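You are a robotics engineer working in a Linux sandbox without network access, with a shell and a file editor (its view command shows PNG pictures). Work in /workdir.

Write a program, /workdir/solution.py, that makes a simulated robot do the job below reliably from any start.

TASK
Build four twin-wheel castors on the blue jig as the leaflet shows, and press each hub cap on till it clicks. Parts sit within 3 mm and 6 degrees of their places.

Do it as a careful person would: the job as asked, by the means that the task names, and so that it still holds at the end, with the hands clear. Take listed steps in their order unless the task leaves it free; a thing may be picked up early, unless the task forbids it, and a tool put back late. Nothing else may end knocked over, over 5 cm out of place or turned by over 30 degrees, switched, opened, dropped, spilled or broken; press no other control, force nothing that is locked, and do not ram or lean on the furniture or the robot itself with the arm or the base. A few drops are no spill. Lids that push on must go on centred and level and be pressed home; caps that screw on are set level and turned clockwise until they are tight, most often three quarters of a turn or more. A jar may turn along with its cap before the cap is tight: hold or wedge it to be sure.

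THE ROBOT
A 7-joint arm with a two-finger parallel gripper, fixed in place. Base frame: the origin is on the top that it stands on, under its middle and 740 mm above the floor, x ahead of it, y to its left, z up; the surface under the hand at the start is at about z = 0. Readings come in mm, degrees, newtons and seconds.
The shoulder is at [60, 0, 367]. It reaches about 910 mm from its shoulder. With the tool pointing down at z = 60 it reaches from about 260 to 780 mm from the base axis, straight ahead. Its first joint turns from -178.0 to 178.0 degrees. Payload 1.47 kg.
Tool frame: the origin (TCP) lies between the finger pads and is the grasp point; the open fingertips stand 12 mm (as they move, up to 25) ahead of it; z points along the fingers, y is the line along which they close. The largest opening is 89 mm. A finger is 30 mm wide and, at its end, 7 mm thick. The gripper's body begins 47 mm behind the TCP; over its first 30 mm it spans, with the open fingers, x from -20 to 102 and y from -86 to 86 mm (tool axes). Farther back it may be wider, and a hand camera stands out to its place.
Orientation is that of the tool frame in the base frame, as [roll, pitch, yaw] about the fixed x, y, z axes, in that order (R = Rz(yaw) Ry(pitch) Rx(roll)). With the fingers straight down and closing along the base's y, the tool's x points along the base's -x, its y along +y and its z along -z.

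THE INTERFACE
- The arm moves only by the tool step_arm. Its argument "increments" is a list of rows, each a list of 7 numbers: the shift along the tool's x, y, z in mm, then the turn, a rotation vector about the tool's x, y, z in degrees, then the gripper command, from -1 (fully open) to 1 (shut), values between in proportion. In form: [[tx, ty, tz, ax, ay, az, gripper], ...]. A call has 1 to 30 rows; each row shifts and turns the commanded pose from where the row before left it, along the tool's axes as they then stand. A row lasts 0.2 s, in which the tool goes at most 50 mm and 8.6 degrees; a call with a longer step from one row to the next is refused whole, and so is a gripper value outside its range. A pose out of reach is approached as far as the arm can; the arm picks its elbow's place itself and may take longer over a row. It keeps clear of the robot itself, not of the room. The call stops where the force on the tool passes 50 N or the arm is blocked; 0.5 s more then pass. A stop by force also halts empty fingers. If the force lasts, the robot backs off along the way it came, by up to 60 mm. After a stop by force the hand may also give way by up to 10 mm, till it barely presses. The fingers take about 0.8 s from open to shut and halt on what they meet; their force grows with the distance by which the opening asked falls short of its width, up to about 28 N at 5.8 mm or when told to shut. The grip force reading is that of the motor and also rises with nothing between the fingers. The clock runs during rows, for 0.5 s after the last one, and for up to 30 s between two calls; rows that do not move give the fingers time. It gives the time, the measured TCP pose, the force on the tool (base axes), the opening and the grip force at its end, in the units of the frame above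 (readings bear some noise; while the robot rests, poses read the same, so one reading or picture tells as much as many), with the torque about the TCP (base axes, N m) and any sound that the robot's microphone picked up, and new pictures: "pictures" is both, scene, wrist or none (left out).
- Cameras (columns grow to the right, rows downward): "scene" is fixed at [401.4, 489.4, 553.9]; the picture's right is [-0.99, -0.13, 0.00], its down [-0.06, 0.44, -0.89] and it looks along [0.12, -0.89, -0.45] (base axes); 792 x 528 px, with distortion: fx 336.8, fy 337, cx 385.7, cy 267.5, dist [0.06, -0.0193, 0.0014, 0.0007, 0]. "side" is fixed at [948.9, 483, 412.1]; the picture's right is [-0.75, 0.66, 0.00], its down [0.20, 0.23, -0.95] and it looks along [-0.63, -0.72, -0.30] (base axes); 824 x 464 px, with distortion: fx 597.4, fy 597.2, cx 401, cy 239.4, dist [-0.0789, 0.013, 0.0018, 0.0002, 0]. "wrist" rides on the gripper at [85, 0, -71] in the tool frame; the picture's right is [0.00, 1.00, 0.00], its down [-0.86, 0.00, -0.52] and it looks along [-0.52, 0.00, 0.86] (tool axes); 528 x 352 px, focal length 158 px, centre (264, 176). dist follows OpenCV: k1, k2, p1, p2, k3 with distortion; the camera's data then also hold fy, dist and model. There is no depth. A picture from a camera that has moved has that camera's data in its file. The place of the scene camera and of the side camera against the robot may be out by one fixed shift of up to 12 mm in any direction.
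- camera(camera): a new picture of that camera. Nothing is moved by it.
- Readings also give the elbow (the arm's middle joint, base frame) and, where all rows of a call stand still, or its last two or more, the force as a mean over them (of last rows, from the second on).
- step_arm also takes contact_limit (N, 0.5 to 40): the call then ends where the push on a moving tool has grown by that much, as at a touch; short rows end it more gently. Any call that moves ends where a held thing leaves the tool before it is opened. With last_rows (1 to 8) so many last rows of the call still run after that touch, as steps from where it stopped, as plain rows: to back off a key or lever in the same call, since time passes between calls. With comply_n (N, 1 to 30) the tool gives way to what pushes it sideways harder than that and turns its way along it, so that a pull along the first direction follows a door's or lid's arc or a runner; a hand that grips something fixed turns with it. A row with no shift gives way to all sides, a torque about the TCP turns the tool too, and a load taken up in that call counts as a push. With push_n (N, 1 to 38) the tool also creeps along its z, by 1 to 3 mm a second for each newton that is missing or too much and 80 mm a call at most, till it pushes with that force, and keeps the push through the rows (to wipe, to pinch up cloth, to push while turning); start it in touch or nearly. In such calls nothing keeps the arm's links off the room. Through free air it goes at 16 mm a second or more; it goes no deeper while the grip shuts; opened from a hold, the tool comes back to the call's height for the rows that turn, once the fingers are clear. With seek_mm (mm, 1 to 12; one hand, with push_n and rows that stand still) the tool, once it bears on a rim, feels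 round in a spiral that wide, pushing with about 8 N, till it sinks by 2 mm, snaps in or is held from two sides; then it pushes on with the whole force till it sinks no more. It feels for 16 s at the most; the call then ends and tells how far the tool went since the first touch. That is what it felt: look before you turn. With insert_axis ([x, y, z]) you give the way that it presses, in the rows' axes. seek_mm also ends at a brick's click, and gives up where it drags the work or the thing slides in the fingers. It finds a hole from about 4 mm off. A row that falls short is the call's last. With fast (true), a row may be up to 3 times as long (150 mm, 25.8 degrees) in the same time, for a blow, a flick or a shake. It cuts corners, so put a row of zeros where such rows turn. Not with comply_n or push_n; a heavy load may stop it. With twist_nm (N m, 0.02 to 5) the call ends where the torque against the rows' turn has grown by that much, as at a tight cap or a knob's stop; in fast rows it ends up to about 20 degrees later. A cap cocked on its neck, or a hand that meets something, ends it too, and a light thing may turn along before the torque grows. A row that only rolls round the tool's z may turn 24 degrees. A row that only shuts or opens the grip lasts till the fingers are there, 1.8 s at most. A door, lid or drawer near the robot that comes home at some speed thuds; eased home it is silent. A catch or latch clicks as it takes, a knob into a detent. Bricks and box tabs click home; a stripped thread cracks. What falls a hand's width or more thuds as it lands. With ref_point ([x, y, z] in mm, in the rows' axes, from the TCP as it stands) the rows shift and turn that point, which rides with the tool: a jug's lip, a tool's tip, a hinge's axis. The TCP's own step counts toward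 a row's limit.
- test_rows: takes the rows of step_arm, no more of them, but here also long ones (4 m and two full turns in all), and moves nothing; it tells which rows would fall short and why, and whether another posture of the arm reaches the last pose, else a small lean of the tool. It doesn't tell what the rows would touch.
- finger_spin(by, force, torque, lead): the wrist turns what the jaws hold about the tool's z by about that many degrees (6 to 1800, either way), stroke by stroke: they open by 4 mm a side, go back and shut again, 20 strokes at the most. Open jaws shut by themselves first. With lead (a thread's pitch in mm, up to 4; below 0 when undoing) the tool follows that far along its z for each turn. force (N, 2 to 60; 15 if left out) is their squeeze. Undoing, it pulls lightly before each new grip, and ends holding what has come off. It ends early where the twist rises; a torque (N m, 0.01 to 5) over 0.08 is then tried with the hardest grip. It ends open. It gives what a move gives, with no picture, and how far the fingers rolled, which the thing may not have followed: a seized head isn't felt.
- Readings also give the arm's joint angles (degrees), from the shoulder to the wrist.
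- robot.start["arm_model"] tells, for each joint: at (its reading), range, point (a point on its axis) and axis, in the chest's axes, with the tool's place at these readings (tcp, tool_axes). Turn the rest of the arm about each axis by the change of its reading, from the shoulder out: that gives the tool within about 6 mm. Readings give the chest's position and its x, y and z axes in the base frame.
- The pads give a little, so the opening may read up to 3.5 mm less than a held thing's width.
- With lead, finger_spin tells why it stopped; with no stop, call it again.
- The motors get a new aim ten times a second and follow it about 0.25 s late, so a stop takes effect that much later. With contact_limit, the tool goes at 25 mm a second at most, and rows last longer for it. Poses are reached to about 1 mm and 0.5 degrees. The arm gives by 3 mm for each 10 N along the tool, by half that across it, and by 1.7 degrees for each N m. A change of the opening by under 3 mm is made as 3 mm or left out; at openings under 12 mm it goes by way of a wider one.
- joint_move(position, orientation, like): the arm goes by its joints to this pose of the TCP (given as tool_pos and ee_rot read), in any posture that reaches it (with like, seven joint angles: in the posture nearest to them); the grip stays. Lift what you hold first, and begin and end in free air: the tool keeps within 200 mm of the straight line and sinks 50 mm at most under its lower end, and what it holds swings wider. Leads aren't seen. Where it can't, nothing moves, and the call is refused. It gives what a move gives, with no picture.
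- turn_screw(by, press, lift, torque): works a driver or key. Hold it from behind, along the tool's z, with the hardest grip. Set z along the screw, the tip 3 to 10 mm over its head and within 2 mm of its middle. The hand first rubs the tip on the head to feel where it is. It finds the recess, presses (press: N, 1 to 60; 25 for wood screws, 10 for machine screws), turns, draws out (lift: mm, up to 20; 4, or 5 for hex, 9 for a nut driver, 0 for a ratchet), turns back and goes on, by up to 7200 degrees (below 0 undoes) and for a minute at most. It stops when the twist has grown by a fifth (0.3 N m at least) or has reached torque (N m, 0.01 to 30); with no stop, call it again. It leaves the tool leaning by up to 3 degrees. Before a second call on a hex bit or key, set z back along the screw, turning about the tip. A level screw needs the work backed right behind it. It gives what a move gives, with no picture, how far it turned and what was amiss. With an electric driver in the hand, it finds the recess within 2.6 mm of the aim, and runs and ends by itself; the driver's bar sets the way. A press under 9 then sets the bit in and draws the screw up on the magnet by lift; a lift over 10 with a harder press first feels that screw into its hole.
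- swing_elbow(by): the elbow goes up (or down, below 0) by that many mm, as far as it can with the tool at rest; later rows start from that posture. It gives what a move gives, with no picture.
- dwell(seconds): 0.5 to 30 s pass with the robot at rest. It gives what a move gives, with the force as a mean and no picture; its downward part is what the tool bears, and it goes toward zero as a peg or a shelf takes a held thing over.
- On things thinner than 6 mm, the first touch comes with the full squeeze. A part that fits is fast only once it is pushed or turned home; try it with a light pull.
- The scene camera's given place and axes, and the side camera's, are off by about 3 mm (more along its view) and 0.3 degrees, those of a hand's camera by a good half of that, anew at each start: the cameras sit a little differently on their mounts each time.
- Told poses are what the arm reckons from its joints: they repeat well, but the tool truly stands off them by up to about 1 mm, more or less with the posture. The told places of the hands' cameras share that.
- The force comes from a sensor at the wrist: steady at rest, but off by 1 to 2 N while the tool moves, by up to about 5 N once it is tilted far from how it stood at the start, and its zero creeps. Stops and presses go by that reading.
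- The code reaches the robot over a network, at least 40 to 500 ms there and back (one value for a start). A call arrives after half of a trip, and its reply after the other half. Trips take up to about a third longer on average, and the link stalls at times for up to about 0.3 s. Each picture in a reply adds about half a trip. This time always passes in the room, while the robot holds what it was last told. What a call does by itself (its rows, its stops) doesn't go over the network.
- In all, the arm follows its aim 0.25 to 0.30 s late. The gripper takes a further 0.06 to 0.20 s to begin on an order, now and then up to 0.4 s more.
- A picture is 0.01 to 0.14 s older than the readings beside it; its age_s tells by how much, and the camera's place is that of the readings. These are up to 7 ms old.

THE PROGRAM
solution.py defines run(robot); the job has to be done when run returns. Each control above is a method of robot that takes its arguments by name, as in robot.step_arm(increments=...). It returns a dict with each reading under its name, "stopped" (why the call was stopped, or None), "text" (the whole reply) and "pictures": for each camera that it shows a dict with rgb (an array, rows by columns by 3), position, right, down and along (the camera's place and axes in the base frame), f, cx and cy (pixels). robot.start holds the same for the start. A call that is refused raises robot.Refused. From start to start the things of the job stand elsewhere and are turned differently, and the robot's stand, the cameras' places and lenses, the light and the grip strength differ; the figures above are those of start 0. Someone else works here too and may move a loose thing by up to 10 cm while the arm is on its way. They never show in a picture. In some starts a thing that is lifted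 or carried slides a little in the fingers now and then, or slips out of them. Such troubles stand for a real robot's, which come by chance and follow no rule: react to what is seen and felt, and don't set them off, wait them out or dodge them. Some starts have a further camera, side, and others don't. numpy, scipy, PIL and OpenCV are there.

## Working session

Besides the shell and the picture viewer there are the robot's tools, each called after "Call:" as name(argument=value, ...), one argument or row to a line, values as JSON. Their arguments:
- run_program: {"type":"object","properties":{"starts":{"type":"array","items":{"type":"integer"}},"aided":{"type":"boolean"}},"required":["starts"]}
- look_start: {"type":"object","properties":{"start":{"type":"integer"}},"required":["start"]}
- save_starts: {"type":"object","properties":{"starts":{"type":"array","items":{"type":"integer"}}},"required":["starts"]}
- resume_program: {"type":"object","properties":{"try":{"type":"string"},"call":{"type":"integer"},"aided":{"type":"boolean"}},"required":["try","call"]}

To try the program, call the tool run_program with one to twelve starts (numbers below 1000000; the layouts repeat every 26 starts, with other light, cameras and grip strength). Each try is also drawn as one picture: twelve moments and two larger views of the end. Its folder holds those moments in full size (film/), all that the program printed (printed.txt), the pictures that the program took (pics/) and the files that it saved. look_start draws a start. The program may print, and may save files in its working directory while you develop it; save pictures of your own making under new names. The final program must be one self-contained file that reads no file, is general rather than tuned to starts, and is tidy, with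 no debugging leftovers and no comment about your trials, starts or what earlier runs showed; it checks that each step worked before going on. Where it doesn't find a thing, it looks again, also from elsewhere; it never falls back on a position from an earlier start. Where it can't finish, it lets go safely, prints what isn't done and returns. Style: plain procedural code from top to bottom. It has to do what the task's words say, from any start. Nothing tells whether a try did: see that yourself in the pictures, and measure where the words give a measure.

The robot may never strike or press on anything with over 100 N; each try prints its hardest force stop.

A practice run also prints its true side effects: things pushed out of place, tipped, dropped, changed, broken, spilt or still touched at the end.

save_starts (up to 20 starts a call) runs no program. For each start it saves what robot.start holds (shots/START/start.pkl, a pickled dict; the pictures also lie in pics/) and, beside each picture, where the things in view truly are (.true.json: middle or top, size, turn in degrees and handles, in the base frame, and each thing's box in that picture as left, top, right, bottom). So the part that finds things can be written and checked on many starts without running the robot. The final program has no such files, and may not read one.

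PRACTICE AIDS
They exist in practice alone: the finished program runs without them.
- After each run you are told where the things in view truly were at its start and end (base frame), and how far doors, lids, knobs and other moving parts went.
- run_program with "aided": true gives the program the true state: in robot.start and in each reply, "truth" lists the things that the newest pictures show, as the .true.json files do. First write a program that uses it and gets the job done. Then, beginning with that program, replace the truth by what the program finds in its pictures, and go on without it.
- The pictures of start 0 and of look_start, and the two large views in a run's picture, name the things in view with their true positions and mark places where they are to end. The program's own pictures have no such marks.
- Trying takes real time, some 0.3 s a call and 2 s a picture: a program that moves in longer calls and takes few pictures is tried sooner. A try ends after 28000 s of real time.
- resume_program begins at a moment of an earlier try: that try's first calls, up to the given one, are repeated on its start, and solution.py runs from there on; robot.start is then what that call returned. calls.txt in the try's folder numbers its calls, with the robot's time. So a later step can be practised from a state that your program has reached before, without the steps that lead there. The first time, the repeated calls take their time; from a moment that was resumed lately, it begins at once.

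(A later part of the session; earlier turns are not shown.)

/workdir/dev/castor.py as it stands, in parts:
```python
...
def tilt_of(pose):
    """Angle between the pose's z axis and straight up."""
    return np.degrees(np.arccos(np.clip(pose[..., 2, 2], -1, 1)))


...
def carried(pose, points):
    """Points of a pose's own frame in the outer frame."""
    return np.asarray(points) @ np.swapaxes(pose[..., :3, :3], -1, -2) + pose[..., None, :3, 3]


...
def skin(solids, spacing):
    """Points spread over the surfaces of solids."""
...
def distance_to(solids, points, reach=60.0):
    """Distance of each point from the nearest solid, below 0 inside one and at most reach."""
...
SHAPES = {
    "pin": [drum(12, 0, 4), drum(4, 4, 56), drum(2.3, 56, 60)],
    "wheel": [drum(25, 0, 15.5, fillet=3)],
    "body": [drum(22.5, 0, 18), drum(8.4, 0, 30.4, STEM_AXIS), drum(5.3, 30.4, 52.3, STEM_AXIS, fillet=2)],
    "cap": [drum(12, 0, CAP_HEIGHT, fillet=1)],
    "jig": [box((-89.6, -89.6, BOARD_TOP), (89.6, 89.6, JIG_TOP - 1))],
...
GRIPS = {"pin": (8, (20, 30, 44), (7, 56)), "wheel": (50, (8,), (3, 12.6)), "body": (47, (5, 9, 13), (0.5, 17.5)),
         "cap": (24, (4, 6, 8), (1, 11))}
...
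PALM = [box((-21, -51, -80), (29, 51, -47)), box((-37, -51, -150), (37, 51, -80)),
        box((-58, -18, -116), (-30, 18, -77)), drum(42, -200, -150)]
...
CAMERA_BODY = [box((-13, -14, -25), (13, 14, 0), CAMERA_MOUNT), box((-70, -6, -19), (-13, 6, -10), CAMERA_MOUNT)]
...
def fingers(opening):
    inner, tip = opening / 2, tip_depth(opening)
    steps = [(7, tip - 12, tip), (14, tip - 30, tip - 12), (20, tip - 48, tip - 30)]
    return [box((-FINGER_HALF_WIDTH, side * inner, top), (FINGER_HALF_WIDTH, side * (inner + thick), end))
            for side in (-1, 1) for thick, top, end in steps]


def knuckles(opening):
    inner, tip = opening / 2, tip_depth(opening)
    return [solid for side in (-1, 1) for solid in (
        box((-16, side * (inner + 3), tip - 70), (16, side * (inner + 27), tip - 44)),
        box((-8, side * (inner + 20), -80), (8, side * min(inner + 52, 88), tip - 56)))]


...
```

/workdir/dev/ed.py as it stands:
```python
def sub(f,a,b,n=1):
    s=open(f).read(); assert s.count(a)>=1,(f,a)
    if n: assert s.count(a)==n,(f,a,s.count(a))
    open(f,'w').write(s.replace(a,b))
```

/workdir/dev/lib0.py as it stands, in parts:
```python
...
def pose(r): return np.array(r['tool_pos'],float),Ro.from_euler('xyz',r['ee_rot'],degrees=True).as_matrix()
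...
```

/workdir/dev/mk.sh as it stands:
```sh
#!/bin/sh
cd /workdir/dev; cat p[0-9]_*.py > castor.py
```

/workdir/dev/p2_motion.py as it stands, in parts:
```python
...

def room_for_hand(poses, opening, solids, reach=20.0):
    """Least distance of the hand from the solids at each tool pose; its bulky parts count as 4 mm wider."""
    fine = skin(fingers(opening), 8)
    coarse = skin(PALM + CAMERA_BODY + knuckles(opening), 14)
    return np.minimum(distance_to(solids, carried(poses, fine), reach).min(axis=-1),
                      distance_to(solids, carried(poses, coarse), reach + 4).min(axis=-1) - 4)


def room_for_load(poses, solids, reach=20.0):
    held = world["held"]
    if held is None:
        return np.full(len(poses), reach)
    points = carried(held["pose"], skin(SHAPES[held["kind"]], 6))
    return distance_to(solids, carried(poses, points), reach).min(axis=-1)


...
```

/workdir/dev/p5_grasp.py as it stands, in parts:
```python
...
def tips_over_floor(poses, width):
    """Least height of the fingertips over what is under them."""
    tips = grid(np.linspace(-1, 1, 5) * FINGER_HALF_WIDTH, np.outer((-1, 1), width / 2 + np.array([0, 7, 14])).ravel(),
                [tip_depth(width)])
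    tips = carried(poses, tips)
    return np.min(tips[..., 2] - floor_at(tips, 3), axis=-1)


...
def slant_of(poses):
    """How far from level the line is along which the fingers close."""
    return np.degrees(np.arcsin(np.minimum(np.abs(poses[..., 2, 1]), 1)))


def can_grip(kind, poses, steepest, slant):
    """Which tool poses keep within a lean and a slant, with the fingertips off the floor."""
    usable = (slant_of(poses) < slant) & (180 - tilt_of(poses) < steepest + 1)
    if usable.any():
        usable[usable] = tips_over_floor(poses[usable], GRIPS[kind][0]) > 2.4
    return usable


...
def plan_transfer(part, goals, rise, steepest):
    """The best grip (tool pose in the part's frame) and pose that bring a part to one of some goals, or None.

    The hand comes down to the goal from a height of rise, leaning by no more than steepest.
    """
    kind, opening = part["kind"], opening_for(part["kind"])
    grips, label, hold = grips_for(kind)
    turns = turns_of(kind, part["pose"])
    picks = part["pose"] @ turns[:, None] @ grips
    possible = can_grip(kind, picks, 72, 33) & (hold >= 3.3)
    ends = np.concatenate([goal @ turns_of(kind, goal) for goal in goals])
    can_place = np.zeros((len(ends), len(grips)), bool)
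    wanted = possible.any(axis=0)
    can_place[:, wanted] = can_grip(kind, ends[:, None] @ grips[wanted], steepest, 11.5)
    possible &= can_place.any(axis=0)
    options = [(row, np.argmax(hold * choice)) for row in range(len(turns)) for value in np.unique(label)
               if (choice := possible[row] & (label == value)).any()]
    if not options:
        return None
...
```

Call:
run_program(
  starts=[137,126,133,135,138,141,142,144,145,146,147,148],
)

```text
start 137: the program did not end by itself; ended at 423 s after 270 calls; force stops 0; side effects: none; picture: runs/040_start137/film.png
truly, at the start (base frame, mm): axle pin middle [541.0, 121.0, 39.0], turned -169.0 degrees; orange wheel middle [295.0, 163.0, 8.0], turned -58.0 degrees; orange wheel middle [417.0, 42.0, 17.0], turned -135.0 degrees; castor body middle [485.0, -27.0, 18.0], turned -135.0 degrees; axle pin middle [21.0, -240.0, 39.0], turned -135.0 degrees; orange wheel middle [163.0, -53.0, 17.0], turned -135.0 degrees; orange wheel middle [181.0, -133.0, 17.0], turned -59.0 degrees; castor body middle [302.0, -245.0, 18.0], turned -139.0 degrees; axle pin middle [477.0, 254.0, 39.0], turned -42.0 degrees; orange wheel middle [419.0, 157.0, 17.0], turned -135.0 degrees; orange wheel middle [475.0, 100.0, 17.0], turned -135.0 degrees; castor body middle [562.0, 38.0, 18.0], turned -55.0 degrees; axle pin middle [64.0, -283.0, 39.0], turned -135.0 degrees; orange wheel middle [83.0, -178.0, 17.0], turned -135.0 degrees; orange wheel middle [140.0, -235.0, 17.0], turned -135.0 degrees; castor body middle [204.0, -316.0, 18.0], turned 52.0 degrees
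truly, at the end (base frame, mm): axle pin middle [375.0, 14.0, 39.0], turned -172.0 degrees; orange wheel middle [295.0, 163.0, 8.0], turned -58.0 degrees; orange wheel middle [417.0, 42.0, 17.0], turned -135.0 degrees; castor body middle [485.0, -27.0, 18.0], turned -135.0 degrees; axle pin middle [21.0, -240.0, 39.0], turned -135.0 degrees; orange wheel middle [452.0, 367.0, 8.0], turned -91.0 degrees; orange wheel middle [181.0, -133.0, 17.0], turned -59.0 degrees; castor body middle [302.0, -245.0, 18.0], turned -139.0 degrees; axle pin middle [477.0, 254.0, 39.0], turned -42.0 degrees; orange wheel middle [419.0, 157.0, 17.0], turned -135.0 degrees; orange wheel middle [475.0, 100.0, 17.0], turned -135.0 degrees; castor body middle [562.0, 38.0, 18.0], turned -55.0 degrees; axle pin middle [254.0, -78.0, 51.0], turned -60.0 degrees; orange wheel middle [83.0, -178.0, 17.0], turned -135.0 degrees; orange wheel middle [140.0, -235.0, 17.0], turned -135.0 degrees; castor body middle [204.0, -316.0, 18.0], turned 52.0 degrees
Setback: the arm stopped early (the held thing left the tool; the commanded pose is now the measured one).

start 126: the program ran to its end; ended at 1147 s after 818 calls; force stops 0; side effects: none; picture: runs/040_start126/film.png
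truly, at the start (base frame, mm): axle pin middle [148.0, 521.0, 39.0], turned -47.0 degrees; orange wheel middle [131.0, 364.0, 14.0], turned -98.0 degrees; orange wheel middle [265.0, 325.0, 17.0], turned -90.0 degrees; castor body middle [345.0, 305.0, 18.0], turned 86.0 degrees; axle pin middle [185.0, -155.0, 39.0], turned -90.0 degrees; orange wheel middle [185.0, 15.0, 17.0], turned -90.0 degrees; orange wheel middle [265.0, 15.0, 17.0], turned -90.0 degrees; castor body middle [362.0, 14.0, 18.0], turned -90.0 degrees; axle pin middle [265.0, 469.0, 39.0], turned -75.0 degrees; orange wheel middle [167.0, 451.0, 17.0], turned -32.0 degrees; orange wheel middle [265.0, 407.0, 17.0], turned -90.0 degrees; castor body middle [353.0, 444.0, 18.0], turned -92.0 degrees; axle pin middle [286.0, -121.0, 39.0], turned -176.0 degrees; orange wheel middle [185.0, -67.0, 17.0], turned -90.0 degrees; orange wheel middle [265.0, -67.0, 17.0], turned -90.0 degrees; castor body middle [362.0, -74.0, 18.0], turned -90.0 degrees
truly, at the end (base frame, mm): axle pin middle [326.0, 216.0, 51.0], turned -77.0 degrees; orange wheel middle [234.0, 124.0, 33.0], turned -69.0 degrees; orange wheel middle [234.0, 216.0, 33.0], turned -91.0 degrees; castor body middle [218.0, 217.0, 50.0], turned 90.0 degrees; axle pin middle [326.0, 124.0, 51.0], turned -12.0 degrees; orange wheel middle [235.0, 124.0, 66.0], turned -59.0 degrees; orange wheel middle [326.0, 124.0, 33.0], turned -62.0 degrees; castor body middle [218.0, 125.0, 50.0], turned 90.0 degrees; axle pin middle [234.0, 216.0, 51.0], turned -89.0 degrees; orange wheel middle [234.0, 216.0, 66.0], turned -91.0 degrees; orange wheel middle [325.0, 217.0, 33.0], turned -104.0 degrees; castor body middle [341.0, 216.0, 50.0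], turned -90.0 degrees; axle pin middle [234.0, 124.0, 51.0], turned -116.0 degrees; orange wheel middle [326.0, 217.0, 66.0], turned -60.0 degrees; orange wheel middle [327.0, 124.0, 66.0], turned -60.0 degrees; castor body middle [342.0, 123.0, 50.0], turned -91.0 degrees
All four castors are built.

start 133: the program ran to its end; ended at 1691 s after 1193 calls; force stops 0; side effects: none; picture: runs/040_start133/film.png
truly, at the start (base frame, mm): axle pin middle [144.0, 501.0, 39.0], turned -24.0 degrees; orange wheel middle [166.0, 313.0, 17.0], turned 150.0 degrees; orange wheel middle [276.0, 325.0, 17.0], turned -36.0 degrees; castor body middle [362.0, 324.0, 18.0], turned -90.0 degrees; axle pin middle [185.0, -155.0, 39.0], turned -90.0 degrees; orange wheel middle [191.0, 29.0, 17.0], turned -144.0 degrees; orange wheel middle [265.0, 15.0, 17.0], turned -90.0 degrees; castor body middle [362.0, 14.0, 18.0], turned -90.0 degrees; axle pin middle [245.0, 522.0, 39.0], turned -145.0 degrees; orange wheel middle [135.0, 430.0, 15.0], turned -7.0 degrees; orange wheel middle [234.0, 449.0, 17.0], turned 145.0 degrees; castor body middle [334.0, 421.0, 18.0], turned -171.0 degrees; axle pin middle [245.0, -155.0, 39.0], turned -90.0 degrees; orange wheel middle [185.0, -67.0, 17.0], turned -90.0 degrees; orange wheel middle [265.0, -67.0, 17.0], turned -90.0 degrees; castor body middle [362.0, -74.0, 18.0], turned -90.0 degrees
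truly, at the end (base frame, mm): axle pin middle [234.0, 216.0, 51.0], turned -53.0 degrees; orange wheel middle [325.0, 216.0, 33.0], turned 120.0 degrees; orange wheel middle [235.0, 216.0, 33.0], turned -35.0 degrees; castor body middle [219.0, 217.0, 50.0], turned 91.0 degrees; axle pin middle [326.0, 125.0, 51.0], turned -15.0 degrees; orange wheel middle [235.0, 124.0, 66.0], turned -144.0 degrees; orange wheel middle [327.0, 125.0, 33.0], turned -60.0 degrees; castor body middle [219.0, 124.0, 50.0], turned 90.0 degrees; axle pin middle [326.0, 216.0, 51.0], turned -176.0 degrees; orange wheel middle [234.0, 124.0, 33.0], turned 8.0 degrees; orange wheel middle [235.0, 216.0, 66.0], turned 90.0 degrees; castor body middle [342.0, 216.0, 50.0], turned -90.0 degrees; axle pin middle [234.0, 124.0, 51.0], turned -14.0 degrees; orange wheel middle [326.0, 216.0, 66.0], turned -61.0 degrees; orange wheel middle [327.0, 125.0, 66.0], turned -58.0 degrees; castor body middle [343.0, 124.0, 50.0], turned -90.0 degrees
Setback: the arm stopped early (the held thing left the tool; the commanded pose is now the measured one).
Setback: the body did not stay where it was put.
All four castors are built.

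start 135: the program ran to its end; ended at 1414 s after 1018 calls; force stops 0; side effects: none; picture: runs/040_start135/film.png
truly, at the start (base frame, mm): axle pin middle [152.0, 486.0, 39.0], turned 101.0 degrees; orange wheel middle [147.0, 330.0, 17.0], turned 99.0 degrees; orange wheel middle [275.0, 334.0, 17.0], turned 174.0 degrees; castor body middle [362.0, 324.0, 18.0], turned -90.0 degrees; axle pin middle [185.0, -155.0, 39.0], turned -90.0 degrees; orange wheel middle [157.0, 45.0, 17.0], turned 180.0 degrees; orange wheel middle [265.0, 15.0, 17.0], turned -90.0 degrees; castor body middle [362.0, 14.0, 18.0], turned -90.0 degrees; axle pin middle [251.0, 584.0, 8.0], turned 171.0 degrees; orange wheel middle [129.0, 402.0, 14.0], turned -94.0 degrees; orange wheel middle [265.0, 407.0, 17.0], turned -90.0 degrees; castor body middle [383.0, 409.0, 18.0], turned 143.0 degrees; axle pin middle [245.0, -155.0, 39.0], turned -90.0 degrees; orange wheel middle [185.0, -67.0, 17.0], turned -90.0 degrees; orange wheel middle [265.0, -67.0, 17.0], turned -90.0 degrees; castor body middle [362.0, -74.0, 18.0], turned -90.0 degrees
truly, at the end (base frame, mm): axle pin middle [234.0, 216.0, 51.0], turned 70.0 degrees; orange wheel middle [234.0, 216.0, 66.0], turned 30.0 degrees; orange wheel middle [235.0, 216.0, 33.0], turned 175.0 degrees; castor body middle [219.0, 216.0, 50.0], turned 89.0 degrees; axle pin middle [326.0, 125.0, 51.0], turned -15.0 degrees; orange wheel middle [234.0, 124.0, 66.0], turned -154.0 degrees; orange wheel middle [325.0, 125.0, 33.0], turned -54.0 degrees; castor body middle [218.0, 124.0, 50.0], turned 90.0 degrees; axle pin middle [327.0, 216.0, 51.0], turned -9.0 degrees; orange wheel middle [234.0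, 123.0, 33.0], turned -63.0 degrees; orange wheel middle [326.0, 216.0, 33.0], turned -103.0 degrees; castor body middle [342.0, 216.0, 50.0], turned -88.0 degrees; axle pin middle [234.0, 124.0, 51.0], turned -12.0 degrees; orange wheel middle [326.0, 216.0, 66.0], turned -60.0 degrees; orange wheel middle [326.0, 125.0, 66.0], turned -62.0 degrees; castor body middle [342.0, 124.0, 50.0], turned -92.0 degrees
Setback: the arm stopped early (the held thing left the tool; the commanded pose is now the measured one).
All four castors are built.

start 138: the program ran to its end; ended at 1191 s after 807 calls; force stops 0; side effects: none; picture: runs/040_start138/film.png
truly, at the start (base frame, mm): axle pin middle [687.0, -329.0, 39.0], turned -60.0 degrees; orange wheel middle [486.0, 5.0, 8.0], turned 151.0 degrees; orange wheel middle [525.0, -265.0, 17.0], turned 180.0 degrees; castor body middle [528.0, -352.0, 18.0], turned 24.0 degrees; axle pin middle [45.0, -185.0, 39.0], turned 180.0 degrees; orange wheel middle [215.0, -185.0, 17.0], turned 180.0 degrees; orange wheel middle [215.0, -265.0, 17.0], turned 180.0 degrees; castor body middle [211.0, -351.0, 18.0], turned 32.0 degrees; axle pin middle [732.0, -298.0, 39.0], turned 20.0 degrees; orange wheel middle [607.0, -185.0, 17.0], turned 180.0 degrees; orange wheel middle [607.0, -265.0, 17.0], turned 180.0 degrees; castor body middle [612.0, -362.0, 18.0], turned -180.0 degrees; axle pin middle [8.0, -279.0, 39.0], turned -154.0 degrees; orange wheel middle [133.0, -185.0, 17.0], turned 180.0 degrees; orange wheel middle [133.0, -265.0, 17.0], turned 180.0 degrees; castor body middle [126.0, -362.0, 18.0], turned -180.0 degrees
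truly, at the end (base frame, mm): axle pin middle [416.0, -234.0, 51.0], turned -59.0 degrees; orange wheel middle [416.0, -327.0, 66.0], turned 62.0 degrees; orange wheel middle [415.0, -234.0, 33.0], turned 180.0 degrees; castor body middle [416.0, -219.0, 50.0], turned 0.0 degrees; axle pin middle [324.0, -234.0, 51.0], turned -136.0 degrees; orange wheel middle [325.0, -326.0, 33.0], turned -177.0 degrees; orange wheel middle [324.0, -233.0, 33.0], turned -166.0 degrees; castor body middle [325.0, -218.0, 50.0], turned 1.0 degrees; axle pin middle [416.0, -327.0, 51.0], turned 9.0 degrees; orange wheel middle [416.0, -234.0, 66.0], turned 120.0 degrees; orange wheel middle [416.0, -327.0, 33.0], turned 168.0 degrees; castor body middle [415.0, -343.0, 50.0], turned 179.0 degrees; axle pin middle [325.0, -326.0, 51.0], turned -90.0 degrees; orange wheel middle [325.0, -327.0, 66.0], turned -179.0 degrees; orange wheel middle [324.0, -234.0, 66.0], turned 178.0 degrees; castor body middle [324.0, -342.0, 50.0], turned 179.0 degrees
All four castors are built.

start 141: the program ran to its end; ended at 1355 s after 801 calls; force stops 0; side effects: none; picture: runs/040_start141/film.png
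truly, at the start (base frame, mm): axle pin middle [545.0, 328.0, 39.0], turned 126.0 degrees; orange wheel middle [478.0, 259.0, 17.0], turned 88.0 degrees; orange wheel middle [559.0, 184.0, 17.0], turned -135.0 degrees; castor body middle [627.0, 115.0, 18.0], turned -135.0 degrees; axle pin middle [163.0, -99.0, 39.0], turned -135.0 degrees; orange wheel middle [283.0, 21.0, 17.0], turned -135.0 degrees; orange wheel middle [345.0, -28.0, 17.0], turned 156.0 degrees; castor body middle [407.0, -105.0, 18.0], turned -135.0 degrees; axle pin middle [656.0, 381.0, 39.0], turned -93.0 degrees; orange wheel middle [577.0, 400.0, 13.0], turned -108.0 degrees; orange wheel middle [619.0, 314.0, 17.0], turned 98.0 degrees; castor body middle [659.0, 208.0, 18.0], turned -78.0 degrees; axle pin middle [205.0, -141.0, 39.0], turned -135.0 degrees; orange wheel middle [225.0, -37.0, 17.0], turned -135.0 degrees; orange wheel middle [281.0, -93.0, 17.0], turned -135.0 degrees; castor body middle [327.0, -147.0, 18.0], turned 125.0 degrees
truly, at the end (base frame, mm): axle pin middle [460.0, 129.0, 51.0], turned 109.0 degrees; orange wheel middle [524.0, 64.0, 33.0], turned 70.0 degrees; orange wheel middle [461.0, 128.0, 33.0], turned -136.0 degrees; castor body middle [450.0, 140.0, 50.0], turned 45.0 degrees; axle pin middle [460.0, -1.0, 51.0], turned -136.0 degrees; orange wheel middle [395.0, 63.0, 66.0], turned -89.0 degrees; orange wheel middle [460.0, -1.0, 33.0], turned 156.0 degrees; castor body middle [384.0, 75.0, 50.0], turned 46.0 degrees; axle pin middle [525.0, 64.0, 51.0], turned -108.0 degrees; orange wheel middle [395.0, 63.0, 33.0], turned -46.0 degrees; orange wheel middle [461.0, 128.0, 66.0], turned 145.0 degrees; castor body middle [536.0, 52.0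, 50.0], turned -136.0 degrees; axle pin middle [395.0, 63.0, 51.0], turned -75.0 degrees; orange wheel middle [525.0, 64.0, 66.0], turned -151.0 degrees; orange wheel middle [461.0, -1.0, 66.0], turned -149.0 degrees; castor body middle [472.0, -13.0, 50.0], turned -135.0 degrees
All four castors are built.

start 142: the program ran to its end; ended at 1307 s after 908 calls; force stops 0; side effects: none; picture: runs/040_start142/film.png
truly, at the start (base frame, mm): axle pin middle [84.0, 449.0, 8.0], turned -81.0 degrees; orange wheel middle [65.0, 353.0, 8.0], turned -167.0 degrees; orange wheel middle [265.0, 325.0, 17.0], turned -90.0 degrees; castor body middle [362.0, 324.0, 18.0], turned -90.0 degrees; axle pin middle [185.0, -155.0, 39.0], turned -90.0 degrees; orange wheel middle [185.0, 15.0, 17.0], turned -90.0 degrees; orange wheel middle [265.0, 15.0, 17.0], turned -90.0 degrees; castor body middle [360.0, 10.0, 18.0], turned 168.0 degrees; axle pin middle [245.0, 495.0, 39.0], turned -90.0 degrees; orange wheel middle [221.0, 430.0, 17.0], turned 109.0 degrees; orange wheel middle [125.0, 541.0, 13.0], turned -171.0 degrees; castor body middle [317.0, 419.0, 18.0], turned -108.0 degrees; axle pin middle [245.0, -155.0, 39.0], turned -90.0 degrees; orange wheel middle [185.0, -67.0, 17.0], turned -90.0 degrees; orange wheel middle [265.0, -67.0, 17.0], turned -90.0 degrees; castor body middle [362.0, -74.0, 18.0], turned -90.0 degrees
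truly, at the end (base frame, mm): axle pin middle [326.0, 216.0, 51.0], turned -100.0 degrees; orange wheel middle [235.0, 216.0, 66.0], turned 119.0 degrees; orange wheel middle [234.0, 216.0, 33.0], turned -105.0 degrees; castor body middle [219.0, 217.0, 50.0], turned 89.0 degrees; axle pin middle [326.0, 125.0, 51.0], turned -14.0 degrees; orange wheel middle [234.0, 124.0, 66.0], turned -59.0 degrees; orange wheel middle [325.0, 125.0, 33.0], turned -58.0 degrees; castor body middle [218.0, 124.0, 50.0], turned 90.0 degrees; axle pin middle [234.0, 216.0, 51.0], turned -120.0 degrees; orange wheel middle [327.0, 216.0, 33.0], turned 80.0 degrees; orange wheel middle [234.0, 124.0, 33.0], turned -139.0 degrees; castor body middle [342.0, 215.0, 50.0], turned -91.0 degrees; axle pin middle [234.0, 124.0, 51.0], turned -15.0 degrees; orange wheel middle [327.0, 217.0, 66.0], turned -60.0 degrees; orange wheel middle [326.0, 125.0, 66.0], turned -60.0 degrees; castor body middle [342.0, 125.0, 50.0], turned -88.0 degrees
All four castors are built.

start 144: the program ran to its end; ended at 1264 s after 772 calls; force stops 0; side effects: none; picture: runs/040_start144/film.png
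truly, at the start (base frame, mm): axle pin middle [723.0, -163.0, 39.0], turned 25.0 degrees; orange wheel middle [580.0, -143.0, 17.0], turned -32.0 degrees; orange wheel middle [575.0, -265.0, 17.0], turned 180.0 degrees; castor body middle [574.0, -362.0, 18.0], turned -180.0 degrees; axle pin middle [95.0, -185.0, 39.0], turned 180.0 degrees; orange wheel middle [265.0, -185.0, 17.0], turned 180.0 degrees; orange wheel middle [265.0, -265.0, 17.0], turned 180.0 degrees; castor body middle [271.0, -360.0, 18.0], turned 148.0 degrees; axle pin middle [718.0, -261.0, 39.0], turned 22.0 degrees; orange wheel middle [657.0, -185.0, 17.0], turned 180.0 degrees; orange wheel middle [650.0, -291.0, 17.0], turned -94.0 degrees; castor body middle [659.0, -401.0, 18.0], turned 86.0 degrees; axle pin middle [91.0, -270.0, 39.0], turned 22.0 degrees; orange wheel middle [183.0, -185.0, 17.0], turned 180.0 degrees; orange wheel middle [183.0, -265.0, 17.0], turned 180.0 degrees; castor body middle [176.0, -362.0, 18.0], turned -180.0 degrees
truly, at the end (base frame, mm): axle pin middle [466.0, -326.0, 51.0], turned -3.0 degrees; orange wheel middle [466.0, -234.0, 66.0], turned -2.0 degrees; orange wheel middle [466.0, -235.0, 33.0], turned -180.0 degrees; castor body middle [466.0, -219.0, 50.0], turned 1.0 degrees; axle pin middle [374.0, -234.0, 51.0], turned -135.0 degrees; orange wheel middle [374.0, -326.0, 33.0], turned 175.0 degrees; orange wheel middle [374.0, -234.0, 33.0], turned -166.0 degrees; castor body middle [375.0, -218.0, 50.0], turned 0.0 degrees; axle pin middle [466.0, -234.0, 51.0], turned 8.0 degrees; orange wheel middle [466.0, -327.0, 66.0], turned 139.0 degrees; orange wheel middle [465.0, -326.0, 33.0], turned -108.0 degrees; castor body middle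 [466.0, -342.0, 50.0], turned -179.0 degrees; axle pin middle [374.0, -326.0, 51.0], turned 63.0 degrees; orange wheel middle [374.0, -326.0, 66.0], turned 163.0 degrees; orange wheel middle [374.0, -234.0, 66.0], turned 159.0 degrees; castor body middle [373.0, -342.0, 50.0], turned 176.0 degrees
All four castors are built.

start 145: the program ran to its end; ended at 1395 s after 939 calls; force stops 0; side effects: none; picture: runs/040_start145/film.png
truly, at the start (base frame, mm): axle pin middle [273.0, 389.0, 39.0], turned -175.0 degrees; orange wheel middle [94.0, 331.0, 8.0], turned -21.0 degrees; orange wheel middle [272.0, 310.0, 17.0], turned -178.0 degrees; castor body middle [348.0, 327.0, 18.0], turned 160.0 degrees; axle pin middle [185.0, -155.0, 39.0], turned -90.0 degrees; orange wheel middle [170.0, 22.0, 17.0], turned 18.0 degrees; orange wheel middle [265.0, 15.0, 17.0], turned -90.0 degrees; castor body middle [362.0, 14.0, 18.0], turned -90.0 degrees; axle pin middle [363.0, 590.0, 8.0], turned -179.0 degrees; orange wheel middle [185.0, 407.0, 17.0], turned -90.0 degrees; orange wheel middle [120.0, 494.0, 12.0], turned 48.0 degrees; castor body middle [362.0, 412.0, 18.0], turned -90.0 degrees; axle pin middle [245.0, -155.0, 39.0], turned -90.0 degrees; orange wheel middle [185.0, -67.0, 17.0], turned -90.0 degrees; orange wheel middle [265.0, -67.0, 17.0], turned -90.0 degrees; castor body middle [381.0, -71.0, 18.0], turned 66.0 degrees
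truly, at the end (base frame, mm): axle pin middle [234.0, 124.0, 51.0], turned 154.0 degrees; orange wheel middle [234.0, 217.0, 66.0], turned -110.0 degrees; orange wheel middle [233.0, 217.0, 33.0], turned -179.0 degrees; castor body middle [218.0, 218.0, 50.0], turned 90.0 degrees; axle pin middle [326.0, 124.0, 51.0], turned -17.0 degrees; orange wheel middle [234.0, 124.0, 66.0], turned 32.0 degrees; orange wheel middle [325.0, 124.0, 33.0], turned -63.0 degrees; castor body middle [218.0, 125.0, 50.0], turned 90.0 degrees; axle pin middle [326.0, 217.0, 51.0], turned 169.0 degrees; orange wheel middle [326.0, 217.0, 33.0], turned -122.0 degrees; orange wheel middle [234.0, 124.0, 33.0], turned 78.0 degrees; castor body middle [342.0, 216.0, 50.0], turned -91.0 degrees; axle pin middle [234.0, 217.0, 51.0], turned 0.0 degrees; orange wheel middle [326.0, 217.0, 66.0], turned -60.0 degrees; orange wheel middle [326.0, 124.0, 66.0], turned -60.0 degrees; castor body middle [342.0, 123.0, 50.0], turned -90.0 degrees
All four castors are built.

start 146: the program ran to its end; ended at 1420 s after 1002 calls; force stops 0; side effects: none; picture: runs/040_start146/film.png
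truly, at the start (base frame, mm): axle pin middle [707.0, -316.0, 39.0], turned 75.0 degrees; orange wheel middle [513.0, -10.0, 8.0], turned 20.0 degrees; orange wheel middle [525.0, -265.0, 17.0], turned 180.0 degrees; castor body middle [524.0, -362.0, 18.0], turned -180.0 degrees; axle pin middle [45.0, -185.0, 39.0], turned 180.0 degrees; orange wheel middle [268.0, -125.0, 13.0], turned 47.0 degrees; orange wheel middle [215.0, -265.0, 17.0], turned 180.0 degrees; castor body middle [220.0, -363.0, 18.0], turned 124.0 degrees; axle pin middle [605.0, -210.0, 39.0], turned -39.0 degrees; orange wheel middle [731.0, -125.0, 13.0], turned -59.0 degrees; orange wheel middle [670.0, -231.0, 17.0], turned -102.0 degrees; castor body middle [612.0, -362.0, 18.0], turned -180.0 degrees; axle pin middle [45.0, -245.0, 39.0], turned 180.0 degrees; orange wheel middle [133.0, -185.0, 17.0], turned 180.0 degrees; orange wheel middle [133.0, -265.0, 17.0], turned 180.0 degrees; castor body middle [126.0, -362.0, 18.0], turned -180.0 degrees
truly, at the end (base frame, mm): axle pin middle [417.0, -327.0, 51.0], turned 59.0 degrees; orange wheel middle [417.0, -327.0, 66.0], turned -65.0 degrees; orange wheel middle [416.0, -327.0, 33.0], turned 162.0 degrees; castor body middle [417.0, -219.0, 50.0], turned -1.0 degrees; axle pin middle [324.0, -326.0, 51.0], turned -135.0 degrees; orange wheel middle [324.0, -233.0, 33.0], turned 88.0 degrees; orange wheel middle [324.0, -326.0, 33.0], turned -165.0 degrees; castor body middle [325.0, -218.0, 50.0], turned 0.0 degrees; axle pin middle [416.0, -235.0, 51.0], turned -55.0 degrees; orange wheel middle [416.0, -235.0, 33.0], turned -4.0 degrees; orange wheel middle [417.0, -235.0, 66.0], turned -162.0 degrees; castor body middle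 [415.0, -343.0, 50.0], turned 179.0 degrees; axle pin middle [324.0, -234.0, 51.0], turned -136.0 degrees; orange wheel middle [325.0, -326.0, 66.0], turned 180.0 degrees; orange wheel middle [324.0, -234.0, 66.0], turned 165.0 degrees; castor body middle [324.0, -342.0, 50.0], turned -179.0 degrees
Setback: the fingers did not close on the wheel.
All four castors are built.

start 147: the program ran to its end; ended at 1515 s after 841 calls; force stops 0; side effects: none; picture: runs/040_start147/film.png
truly, at the start (base frame, mm): axle pin middle [122.0, 332.0, 30.0], turned 144.0 degrees; orange wheel middle [163.0, 116.0, 17.0], turned 69.0 degrees; orange wheel middle [265.0, 125.0, 17.0], turned -90.0 degrees; castor body middle [362.0, 124.0, 18.0], turned -90.0 degrees; axle pin middle [185.0, -355.0, 39.0], turned -90.0 degrees; orange wheel middle [130.0, -169.0, 14.0], turned 82.0 degrees; orange wheel middle [238.0, -163.0, 17.0], turned 88.0 degrees; castor body middle [358.0, -185.0, 18.0], turned 164.0 degrees; axle pin middle [170.0, 336.0, 39.0], turned 147.0 degrees; orange wheel middle [156.0, 231.0, 17.0], turned 30.0 degrees; orange wheel middle [283.0, 202.0, 17.0], turned -84.0 degrees; castor body middle [377.0, 227.0, 18.0], turned 171.0 degrees; axle pin middle [286.0, -395.0, 39.0], turned 177.0 degrees; orange wheel middle [185.0, -267.0, 17.0], turned -90.0 degrees; orange wheel middle [265.0, -267.0, 17.0], turned -90.0 degrees; castor body middle [362.0, -274.0, 18.0], turned -90.0 degrees
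truly, at the end (base frame, mm): orange wheel middle [234.0, 16.0, 66.0], turned 85.0 degrees; orange wheel middle [234.0, 17.0, 33.0], turned -90.0 degrees; castor body middle [218.0, 17.0, 50.0], turned 93.0 degrees; axle pin middle [235.0, -76.0, 51.0], turned -42.0 degrees; orange wheel middle [235.0, -76.0, 33.0], turned 111.0 degrees; orange wheel middle [326.0, -76.0, 33.0], turned 107.0 degrees; castor body middle [219.0, -76.0, 50.0], turned 90.0 degrees; axle pin middle [234.0, 17.0, 51.0], turned 70.0 degrees; orange wheel middle [327.0, 16.0, 66.0], turned -45.0 degrees; orange wheel middle [326.0, 16.0, 33.0], turned -100.0 degrees; castor body middle [343.0, 16.0, 50.0], turned -91.0 degrees; axle pin middle [327.0, -76.0, 51.0], turned -134.0 degrees; orange wheel middle [327.0, -76.0, 66.0], turned -58.0 degrees; orange wheel middle [235.0, -77.0, 66.0], turned -75.0 degrees; castor body middle [343.0, -76.0, 50.0], turned -89.0 degrees; hub cap middle [234.0, 17.0, 80.0], turned -161.0 degrees
All four castors are built.

start 148: the program did not end by itself; ended at 1231 s after 890 calls; force stops 0; side effects: none; picture: runs/040_start148/film.png
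truly, at the start (base frame, mm): axle pin middle [386.0, 88.0, 8.0], turned 176.0 degrees; orange wheel middle [132.0, -162.0, 15.0], turned -165.0 degrees; orange wheel middle [265.0, -175.0, 17.0], turned -90.0 degrees; castor body middle [362.0, -176.0, 18.0], turned -90.0 degrees; axle pin middle [185.0, -655.0, 39.0], turned -90.0 degrees; orange wheel middle [153.0, -435.0, 17.0], turned -4.0 degrees; orange wheel middle [265.0, -485.0, 17.0], turned -90.0 degrees; castor body middle [368.0, -484.0, 18.0], turned 140.0 degrees; axle pin middle [334.0, 97.0, 8.0], turned -160.0 degrees; orange wheel middle [159.0, -65.0, 17.0], turned -143.0 degrees; orange wheel middle [264.0, -21.0, 17.0], turned 98.0 degrees; castor body middle [362.0, -88.0, 18.0], turned -90.0 degrees; axle pin middle [245.0, -655.0, 39.0], turned -90.0 degrees; orange wheel middle [185.0, -567.0, 17.0], turned -90.0 degrees; orange wheel middle [265.0, -567.0, 17.0], turned -90.0 degrees; castor body middle [362.0, -574.0, 18.0], turned -90.0 degrees
truly, at the end (base frame, mm): axle pin middle [357.0, -358.0, 31.0], turned 134.0 degrees; orange wheel middle [132.0, -162.0, 15.0], turned -165.0 degrees; orange wheel middle [265.0, -175.0, 17.0], turned -90.0 degrees; castor body middle [362.0, -176.0, 18.0], turned -90.0 degrees; axle pin middle [234.0, -284.0, 51.0], turned -71.0 degrees; orange wheel middle [153.0, -435.0, 17.0], turned -4.0 degrees; orange wheel middle [265.0, -485.0, 17.0], turned -90.0 degrees; castor body middle [368.0, -484.0, 18.0], turned 140.0 degrees; axle pin middle [331.0, -394.0, 56.0], turned -30.0 degrees; orange wheel middle [159.0, -65.0, 17.0], turned -143.0 degrees; orange wheel middle [264.0, -21.0, 17.0], turned 98.0 degrees; castor body middle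 [362.0, -88.0, 18.0], turned -90.0 degrees; axle pin middle [235.0, -376.0, 51.0], turned -74.0 degrees; orange wheel middle [185.0, -567.0, 17.0], turned -90.0 degrees; orange wheel middle [265.0, -567.0, 17.0], turned -90.0 degrees; castor body middle [362.0, -574.0, 18.0], turned -90.0 degrees
Setback: the arm stopped early (stopped in row 1: the held thing left the tool; the commanded pose is now the measured one).
Setback: the pin is not on its place.
```

```bash
cd /workdir/runs; for r in 040_start137 040_start148; do echo == $r; ls -la --time-style=full-iso $r | head; tail -8 $r/calls.txt; cat $r/printed.txt; ls -l --time-style=full-iso $r/pics | tail -3; done; ls -ld --time-style=full-iso 040*; free -m; nproc; dmesg 2>/dev/null | tail
```

```text
== 040_start137
total 1776
drwxr-xr-x   4 agent agent    4096 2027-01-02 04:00:17.943219932 +0000 .
drwxr-xr-x 117 agent agent    4096 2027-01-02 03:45:11.419181696 +0000 ..
-rw-r--r--   1 agent agent    5660 1970-01-01 00:00:00.000000000 +0000 calls.txt
drwxr-xr-x   2 agent agent    4096 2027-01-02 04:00:17.843219928 +0000 film
-rw-r--r--   1 agent agent 1704325 1970-01-01 00:00:00.000000000 +0000 film.png
drwxr-xr-x   2 agent agent    4096 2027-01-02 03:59:02.553315452 +0000 pics
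-rw-r--r--   1 agent agent     107 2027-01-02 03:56:22.943210020 +0000 printed.txt
-rw-r--r--   1 agent agent   81793 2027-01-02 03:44:37.521382504 +0000 solution.py
263 415.7 s joint_move
264 417.1 s joint_move
265 418.1 s step_arm
266 418.4 s camera
267 420.0 s joint_move
268 421.3 s joint_move
269 422.4 s step_arm
270 422.7 s camera
Setback: the arm stopped early (the held thing left the tool; the commanded pose is now the measured one).
-rw-r--r-- 1 agent agent 233624 1970-01-01 00:00:00.000000000 +0000 302_wrist.png
-rw-r--r-- 1 agent agent    195 1970-01-01 00:00:00.000000000 +0000 306_wrist.json
-rw-r--r-- 1 agent agent 235889 1970-01-01 00:00:00.000000000 +0000 306_wrist.png
== 040_start148
total 1756
drwxr-xr-x   4 agent agent    4096 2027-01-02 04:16:58.135262118 +0000 .
drwxr-xr-x 117 agent agent    4096 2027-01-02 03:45:11.419181696 +0000 ..
-rw-r--r--   1 agent agent   19116 1970-01-01 00:00:00.000000000 +0000 calls.txt
drwxr-xr-x   2 agent agent    4096 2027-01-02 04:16:57.995262113 +0000 film
-rw-r--r--   1 agent agent 1666373 1970-01-01 00:00:00.000000000 +0000 film.png
drwxr-xr-x   2 agent agent   12288 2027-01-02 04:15:53.801550243 +0000 pics
-rw-r--r--   1 agent agent     163 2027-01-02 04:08:52.563241638 +0000 printed.txt
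-rw-r--r--   1 agent agent   81793 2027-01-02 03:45:01.467288131 +0000 solution.py
879 1222.8 s step_arm
880 1222.9 s camera
881 1225.0 s step_arm
882 1226.7 s joint_move
883 1228.3 s joint_move
884 1229.9 s joint_move
885 1230.9 s step_arm
886 1231.0 s camera
Setback: the arm stopped early (stopped in row 1: the held thing left the tool; the commanded pose is now the measured one).
Setback: the pin is not on its place.
-rw-r--r-- 1 agent agent 281754 1970-01-01 00:00:00.000000000 +0000 940_wrist.png
-rw-r--r-- 1 agent agent    199 1970-01-01 00:00:00.000000000 +0000 947_wrist.json
-rw-r--r-- 1 agent agent 272606 1970-01-01 00:00:00.000000000 +0000 947_wrist.png
drwxr-xr-x 4 agent agent 4096 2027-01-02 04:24:39.775281590 +0000 040_start126
drwxr-xr-x 4 agent agent 4096 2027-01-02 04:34:45.899307155 +0000 040_start133
drwxr-xr-x 4 agent agent 4096 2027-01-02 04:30:04.907295303 +0000 040_start135
drwxr-xr-x 4 agent agent 4096 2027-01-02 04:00:17.943219932 +0000 040_start137
drwxr-xr-x 4 agent agent 4096 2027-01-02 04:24:18.007280671 +0000 040_start138
drwxr-xr-x 4 agent agent 4096 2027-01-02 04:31:02.175297719 +0000 040_start141
drwxr-xr-x 4 agent agent 4096 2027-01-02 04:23:14.447277991 +0000 040_start142
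drwxr-xr-x 4 agent agent 4096 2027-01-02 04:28:18.747290825 +0000 040_start144
drwxr-xr-x 4 agent agent 4096 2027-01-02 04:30:08.807295468 +0000 040_start145
drwxr-xr-x 4 agent agent 4096 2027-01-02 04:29:59.715295084 +0000 040_start146
drwxr-xr-x 4 agent agent 4096 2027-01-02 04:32:55.083302481 +0000 040_start147
drwxr-xr-x 4 agent agent 4096 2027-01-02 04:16:58.135262118 +0000 040_start148
               total        used        free      shared  buff/cache   available
Mem:            3984         364        3563          13         286        3619
Swap:              0           0           0
2
```

```bash
cd /workdir/dev && (ulimit -v 3000000; OMP_NUM_THREADS=1 python3 -u t_mem.py 2>&1 | tail -40)
```

```text
import rss 77
views                  peak 64 MB kept 53 t 0.3 rss 150
rough                  peak 21 MB kept 0 t 0.2 rss 168
edge_map               peak 63 MB kept 13 t 2.8 rss 222
likely                 peak 63 MB kept 0 t 5.0 rss 222
find_parts             peak 63 MB kept 0 t 187.2 rss 222
look_at                peak 40 MB kept 0 t 0.3 rss 222
transfer pin           peak 218 MB kept 0 t 1.0 rss 375
Traceback (most recent call last):
  File "/workdir/dev/t_mem.py", line 19, in <module>
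    T('staging '+k,lambda:plan_staging(p))
    ~^^^^^^^^^^^^^^^^^^^^^^^^^^^^^^^^^^^^^
  File "/workdir/dev/t_mem.py", line 7, in T
    tracemalloc.reset_peak(); b=tracemalloc.get_traced_memory()[0]; t=time.process_time(); r=f(); c,p=tracemalloc.get_traced_memory()
                                                                                             ~^^
  File "/workdir/dev/t_mem.py", line 19, in <lambda>
    T('staging '+k,lambda:plan_staging(p))
                          ~~~~~~~~~~~~^^^
  File "/workdir/dev/castor.py", line 1202, in plan_staging
    plan = plan_transfer(part, goals, 40, 66) if goals else None
           ~~~~~~~~~~~~~^^^^^^^^^^^^^^^^^^^^^
  File "/workdir/dev/castor.py", line 1121, in plan_transfer
    can_place[:, wanted] = can_grip(kind, ends[:, None] @ grips[wanted], steepest, 11.5)
                           ~~~~~~~~^^^^^^^^^^^^^^^^^^^^^^^^^^^^^^^^^^^^^^^^^^^^^^^^^^^^^
  File "/workdir/dev/castor.py", line 1098, in can_grip
    usable[usable] = tips_over_floor(poses[usable], GRIPS[kind][0]) > 2.4
                     ~~~~~~~~~~~~~~~^^^^^^^^^^^^^^^^^^^^^^^^^^^^^^^
  File "/workdir/dev/castor.py", line 1054, in tips_over_floor
    tips = carried(poses, tips)
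  File "/workdir/dev/castor.py", line 59, in carried
    return np.asarray(points) @ np.swapaxes(pose[..., :3, :3], -1, -2) + pose[..., None, :3, 3]
           ~~~~~~~~~~~~~~~~~~~~~~~~~~~~~~~~~~~~~~~~~~~~~~~~~~~~~~~~~~~~^~~~~~~~~~~~~~~~~~~~~~~~
numpy._core._exceptions._ArrayMemoryError: Unable to allocate 1.06 GiB for an array with shape (1576352, 30, 3) and data type float64
```

```bash
cd /workdir/dev && python3 - <<'E'
from ed import sub
sub('p5_grasp.py','''def can_grip(kind, poses, steepest, slant):
    """Which tool poses keep within a lean and a slant, with the fingertips off the floor."""
    usable = (slant_of(poses) < slant) & (180 - tilt_of(poses) < steepest + 1)
    if usable.any():
        usable[usable] = tips_over_floor(poses[usable], GRIPS[kind][0]) > 2.4
    return usable
''','''def can_grip(kind, poses, steepest, slant):
    """Which tool poses keep within a lean and a slant, with the fingertips off the floor."""
    usable = (slant_of(poses) < slant) & (180 - tilt_of(poses) < steepest + 1)
    usable[usable] = tips_over_floor(poses[usable], GRIPS[kind][0]) > 2.4
    return usable
''')
sub('p5_grasp.py','''    possible = can_grip(kind, picks, 72, 33) & (hold >= 3.3)
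''','''    possible = np.array([can_grip(kind, poses, 72, 33) for poses in picks]) & (hold >= 3.3)
''')
sub('p5_grasp.py','''    can_place[:, wanted] = can_grip(kind, ends[:, None] @ grips[wanted], steepest, 11.5)
''','''    can_place[:, wanted] = [can_grip(kind, end @ grips[wanted], steepest, 11.5) for end in ends]
''')
sub('p2_motion.py','''def room_for_hand(poses, opening, solids, reach=20.0):
    """Least distance of the hand from the solids at each tool pose; its bulky parts count as 4 mm wider."""
    fine = skin(fingers(opening), 8)
    coarse = skin(PALM + CAMERA_BODY + knuckles(opening), 14)
    return np.minimum(distance_to(solids, carried(poses, fine), reach).min(axis=-1),
                      distance_to(solids, carried(poses, coarse), reach + 4).min(axis=-1) - 4)
''','''def room_for(points, poses, solids, reach):
    """Least distance from the solids of some points that ride with the tool, at each tool pose."""
    batches = np.array_split(poses, len(poses) // 40 + 1)
    return np.concatenate([distance_to(solids, carried(batch, points), reach).min(axis=-1) for batch in batches])


def room_for_hand(poses, opening, solids, reach=20.0):
    """Least distance of the hand from the solids at each tool pose; its bulky parts count as 4 mm wider."""
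    fine = skin(fingers(opening), 8)
    coarse = skin(PALM + CAMERA_BODY + knuckles(opening), 14)
    return np.minimum(room_for(fine, poses, solids, reach), room_for(coarse, poses, solids, reach + 4) - 4)
''')
sub('p2_motion.py','''    points = carried(held["pose"], skin(SHAPES[held["kind"]], 6))
    return distance_to(solids, carried(poses, points), reach).min(axis=-1)
''','''    return room_for(carried(held["pose"], skin(SHAPES[held["kind"]], 6)), poses, solids, reach)
''')
E
./mk.sh; sed -i "s/^loose=world\['loose'\]; .*/loose=world['loose']/" t_mem.py; (ulimit -v 3000000; OMP_NUM_THREADS=1 python3 -u t_mem.py 2>&1 | tail -40)
```

```text
import rss 77
views                  peak 64 MB kept 53 t 0.3 rss 150
rough                  peak 21 MB kept 0 t 0.2 rss 167
edge_map               peak 63 MB kept 13 t 2.7 rss 223
likely                 peak 63 MB kept 0 t 4.9 rss 226
look_at                peak 4 MB kept 0 t 0.3 rss 226
transfer pin           peak 81 MB kept 0 t 1.0 rss 248
staging pin            peak 81 MB kept 0 t 6.3 rss 254
staging lying pin      peak 80 MB kept 0 t 3.1 rss 274
staging over pin       peak 80 MB kept 0 t 2.5 rss 276
transfer wheel         peak 13 MB kept 0 t 0.9 rss 276
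staging wheel          peak 15 MB kept 0 t 1.8 rss 276
staging lying wheel    peak 16 MB kept 0 t 2.7 rss 276
staging over wheel     peak 13 MB kept 0 t 1.5 rss 276
transfer body          peak 29 MB kept 0 t 0.8 rss 276
staging body           peak 29 MB kept 0 t 1.1 rss 276
staging lying body     peak 29 MB kept 0 t 0.3 rss 276
staging over body      peak 29 MB kept 0 t 1.2 rss 276
transfer cap           peak 34 MB kept 0 t 1.0 rss 276
staging cap            peak 40 MB kept 0 t 1.6 rss 276
staging lying cap      peak 39 MB kept 0 t 0.9 rss 276
staging over cap       peak 43 MB kept 0 t 1.8 rss 276
```

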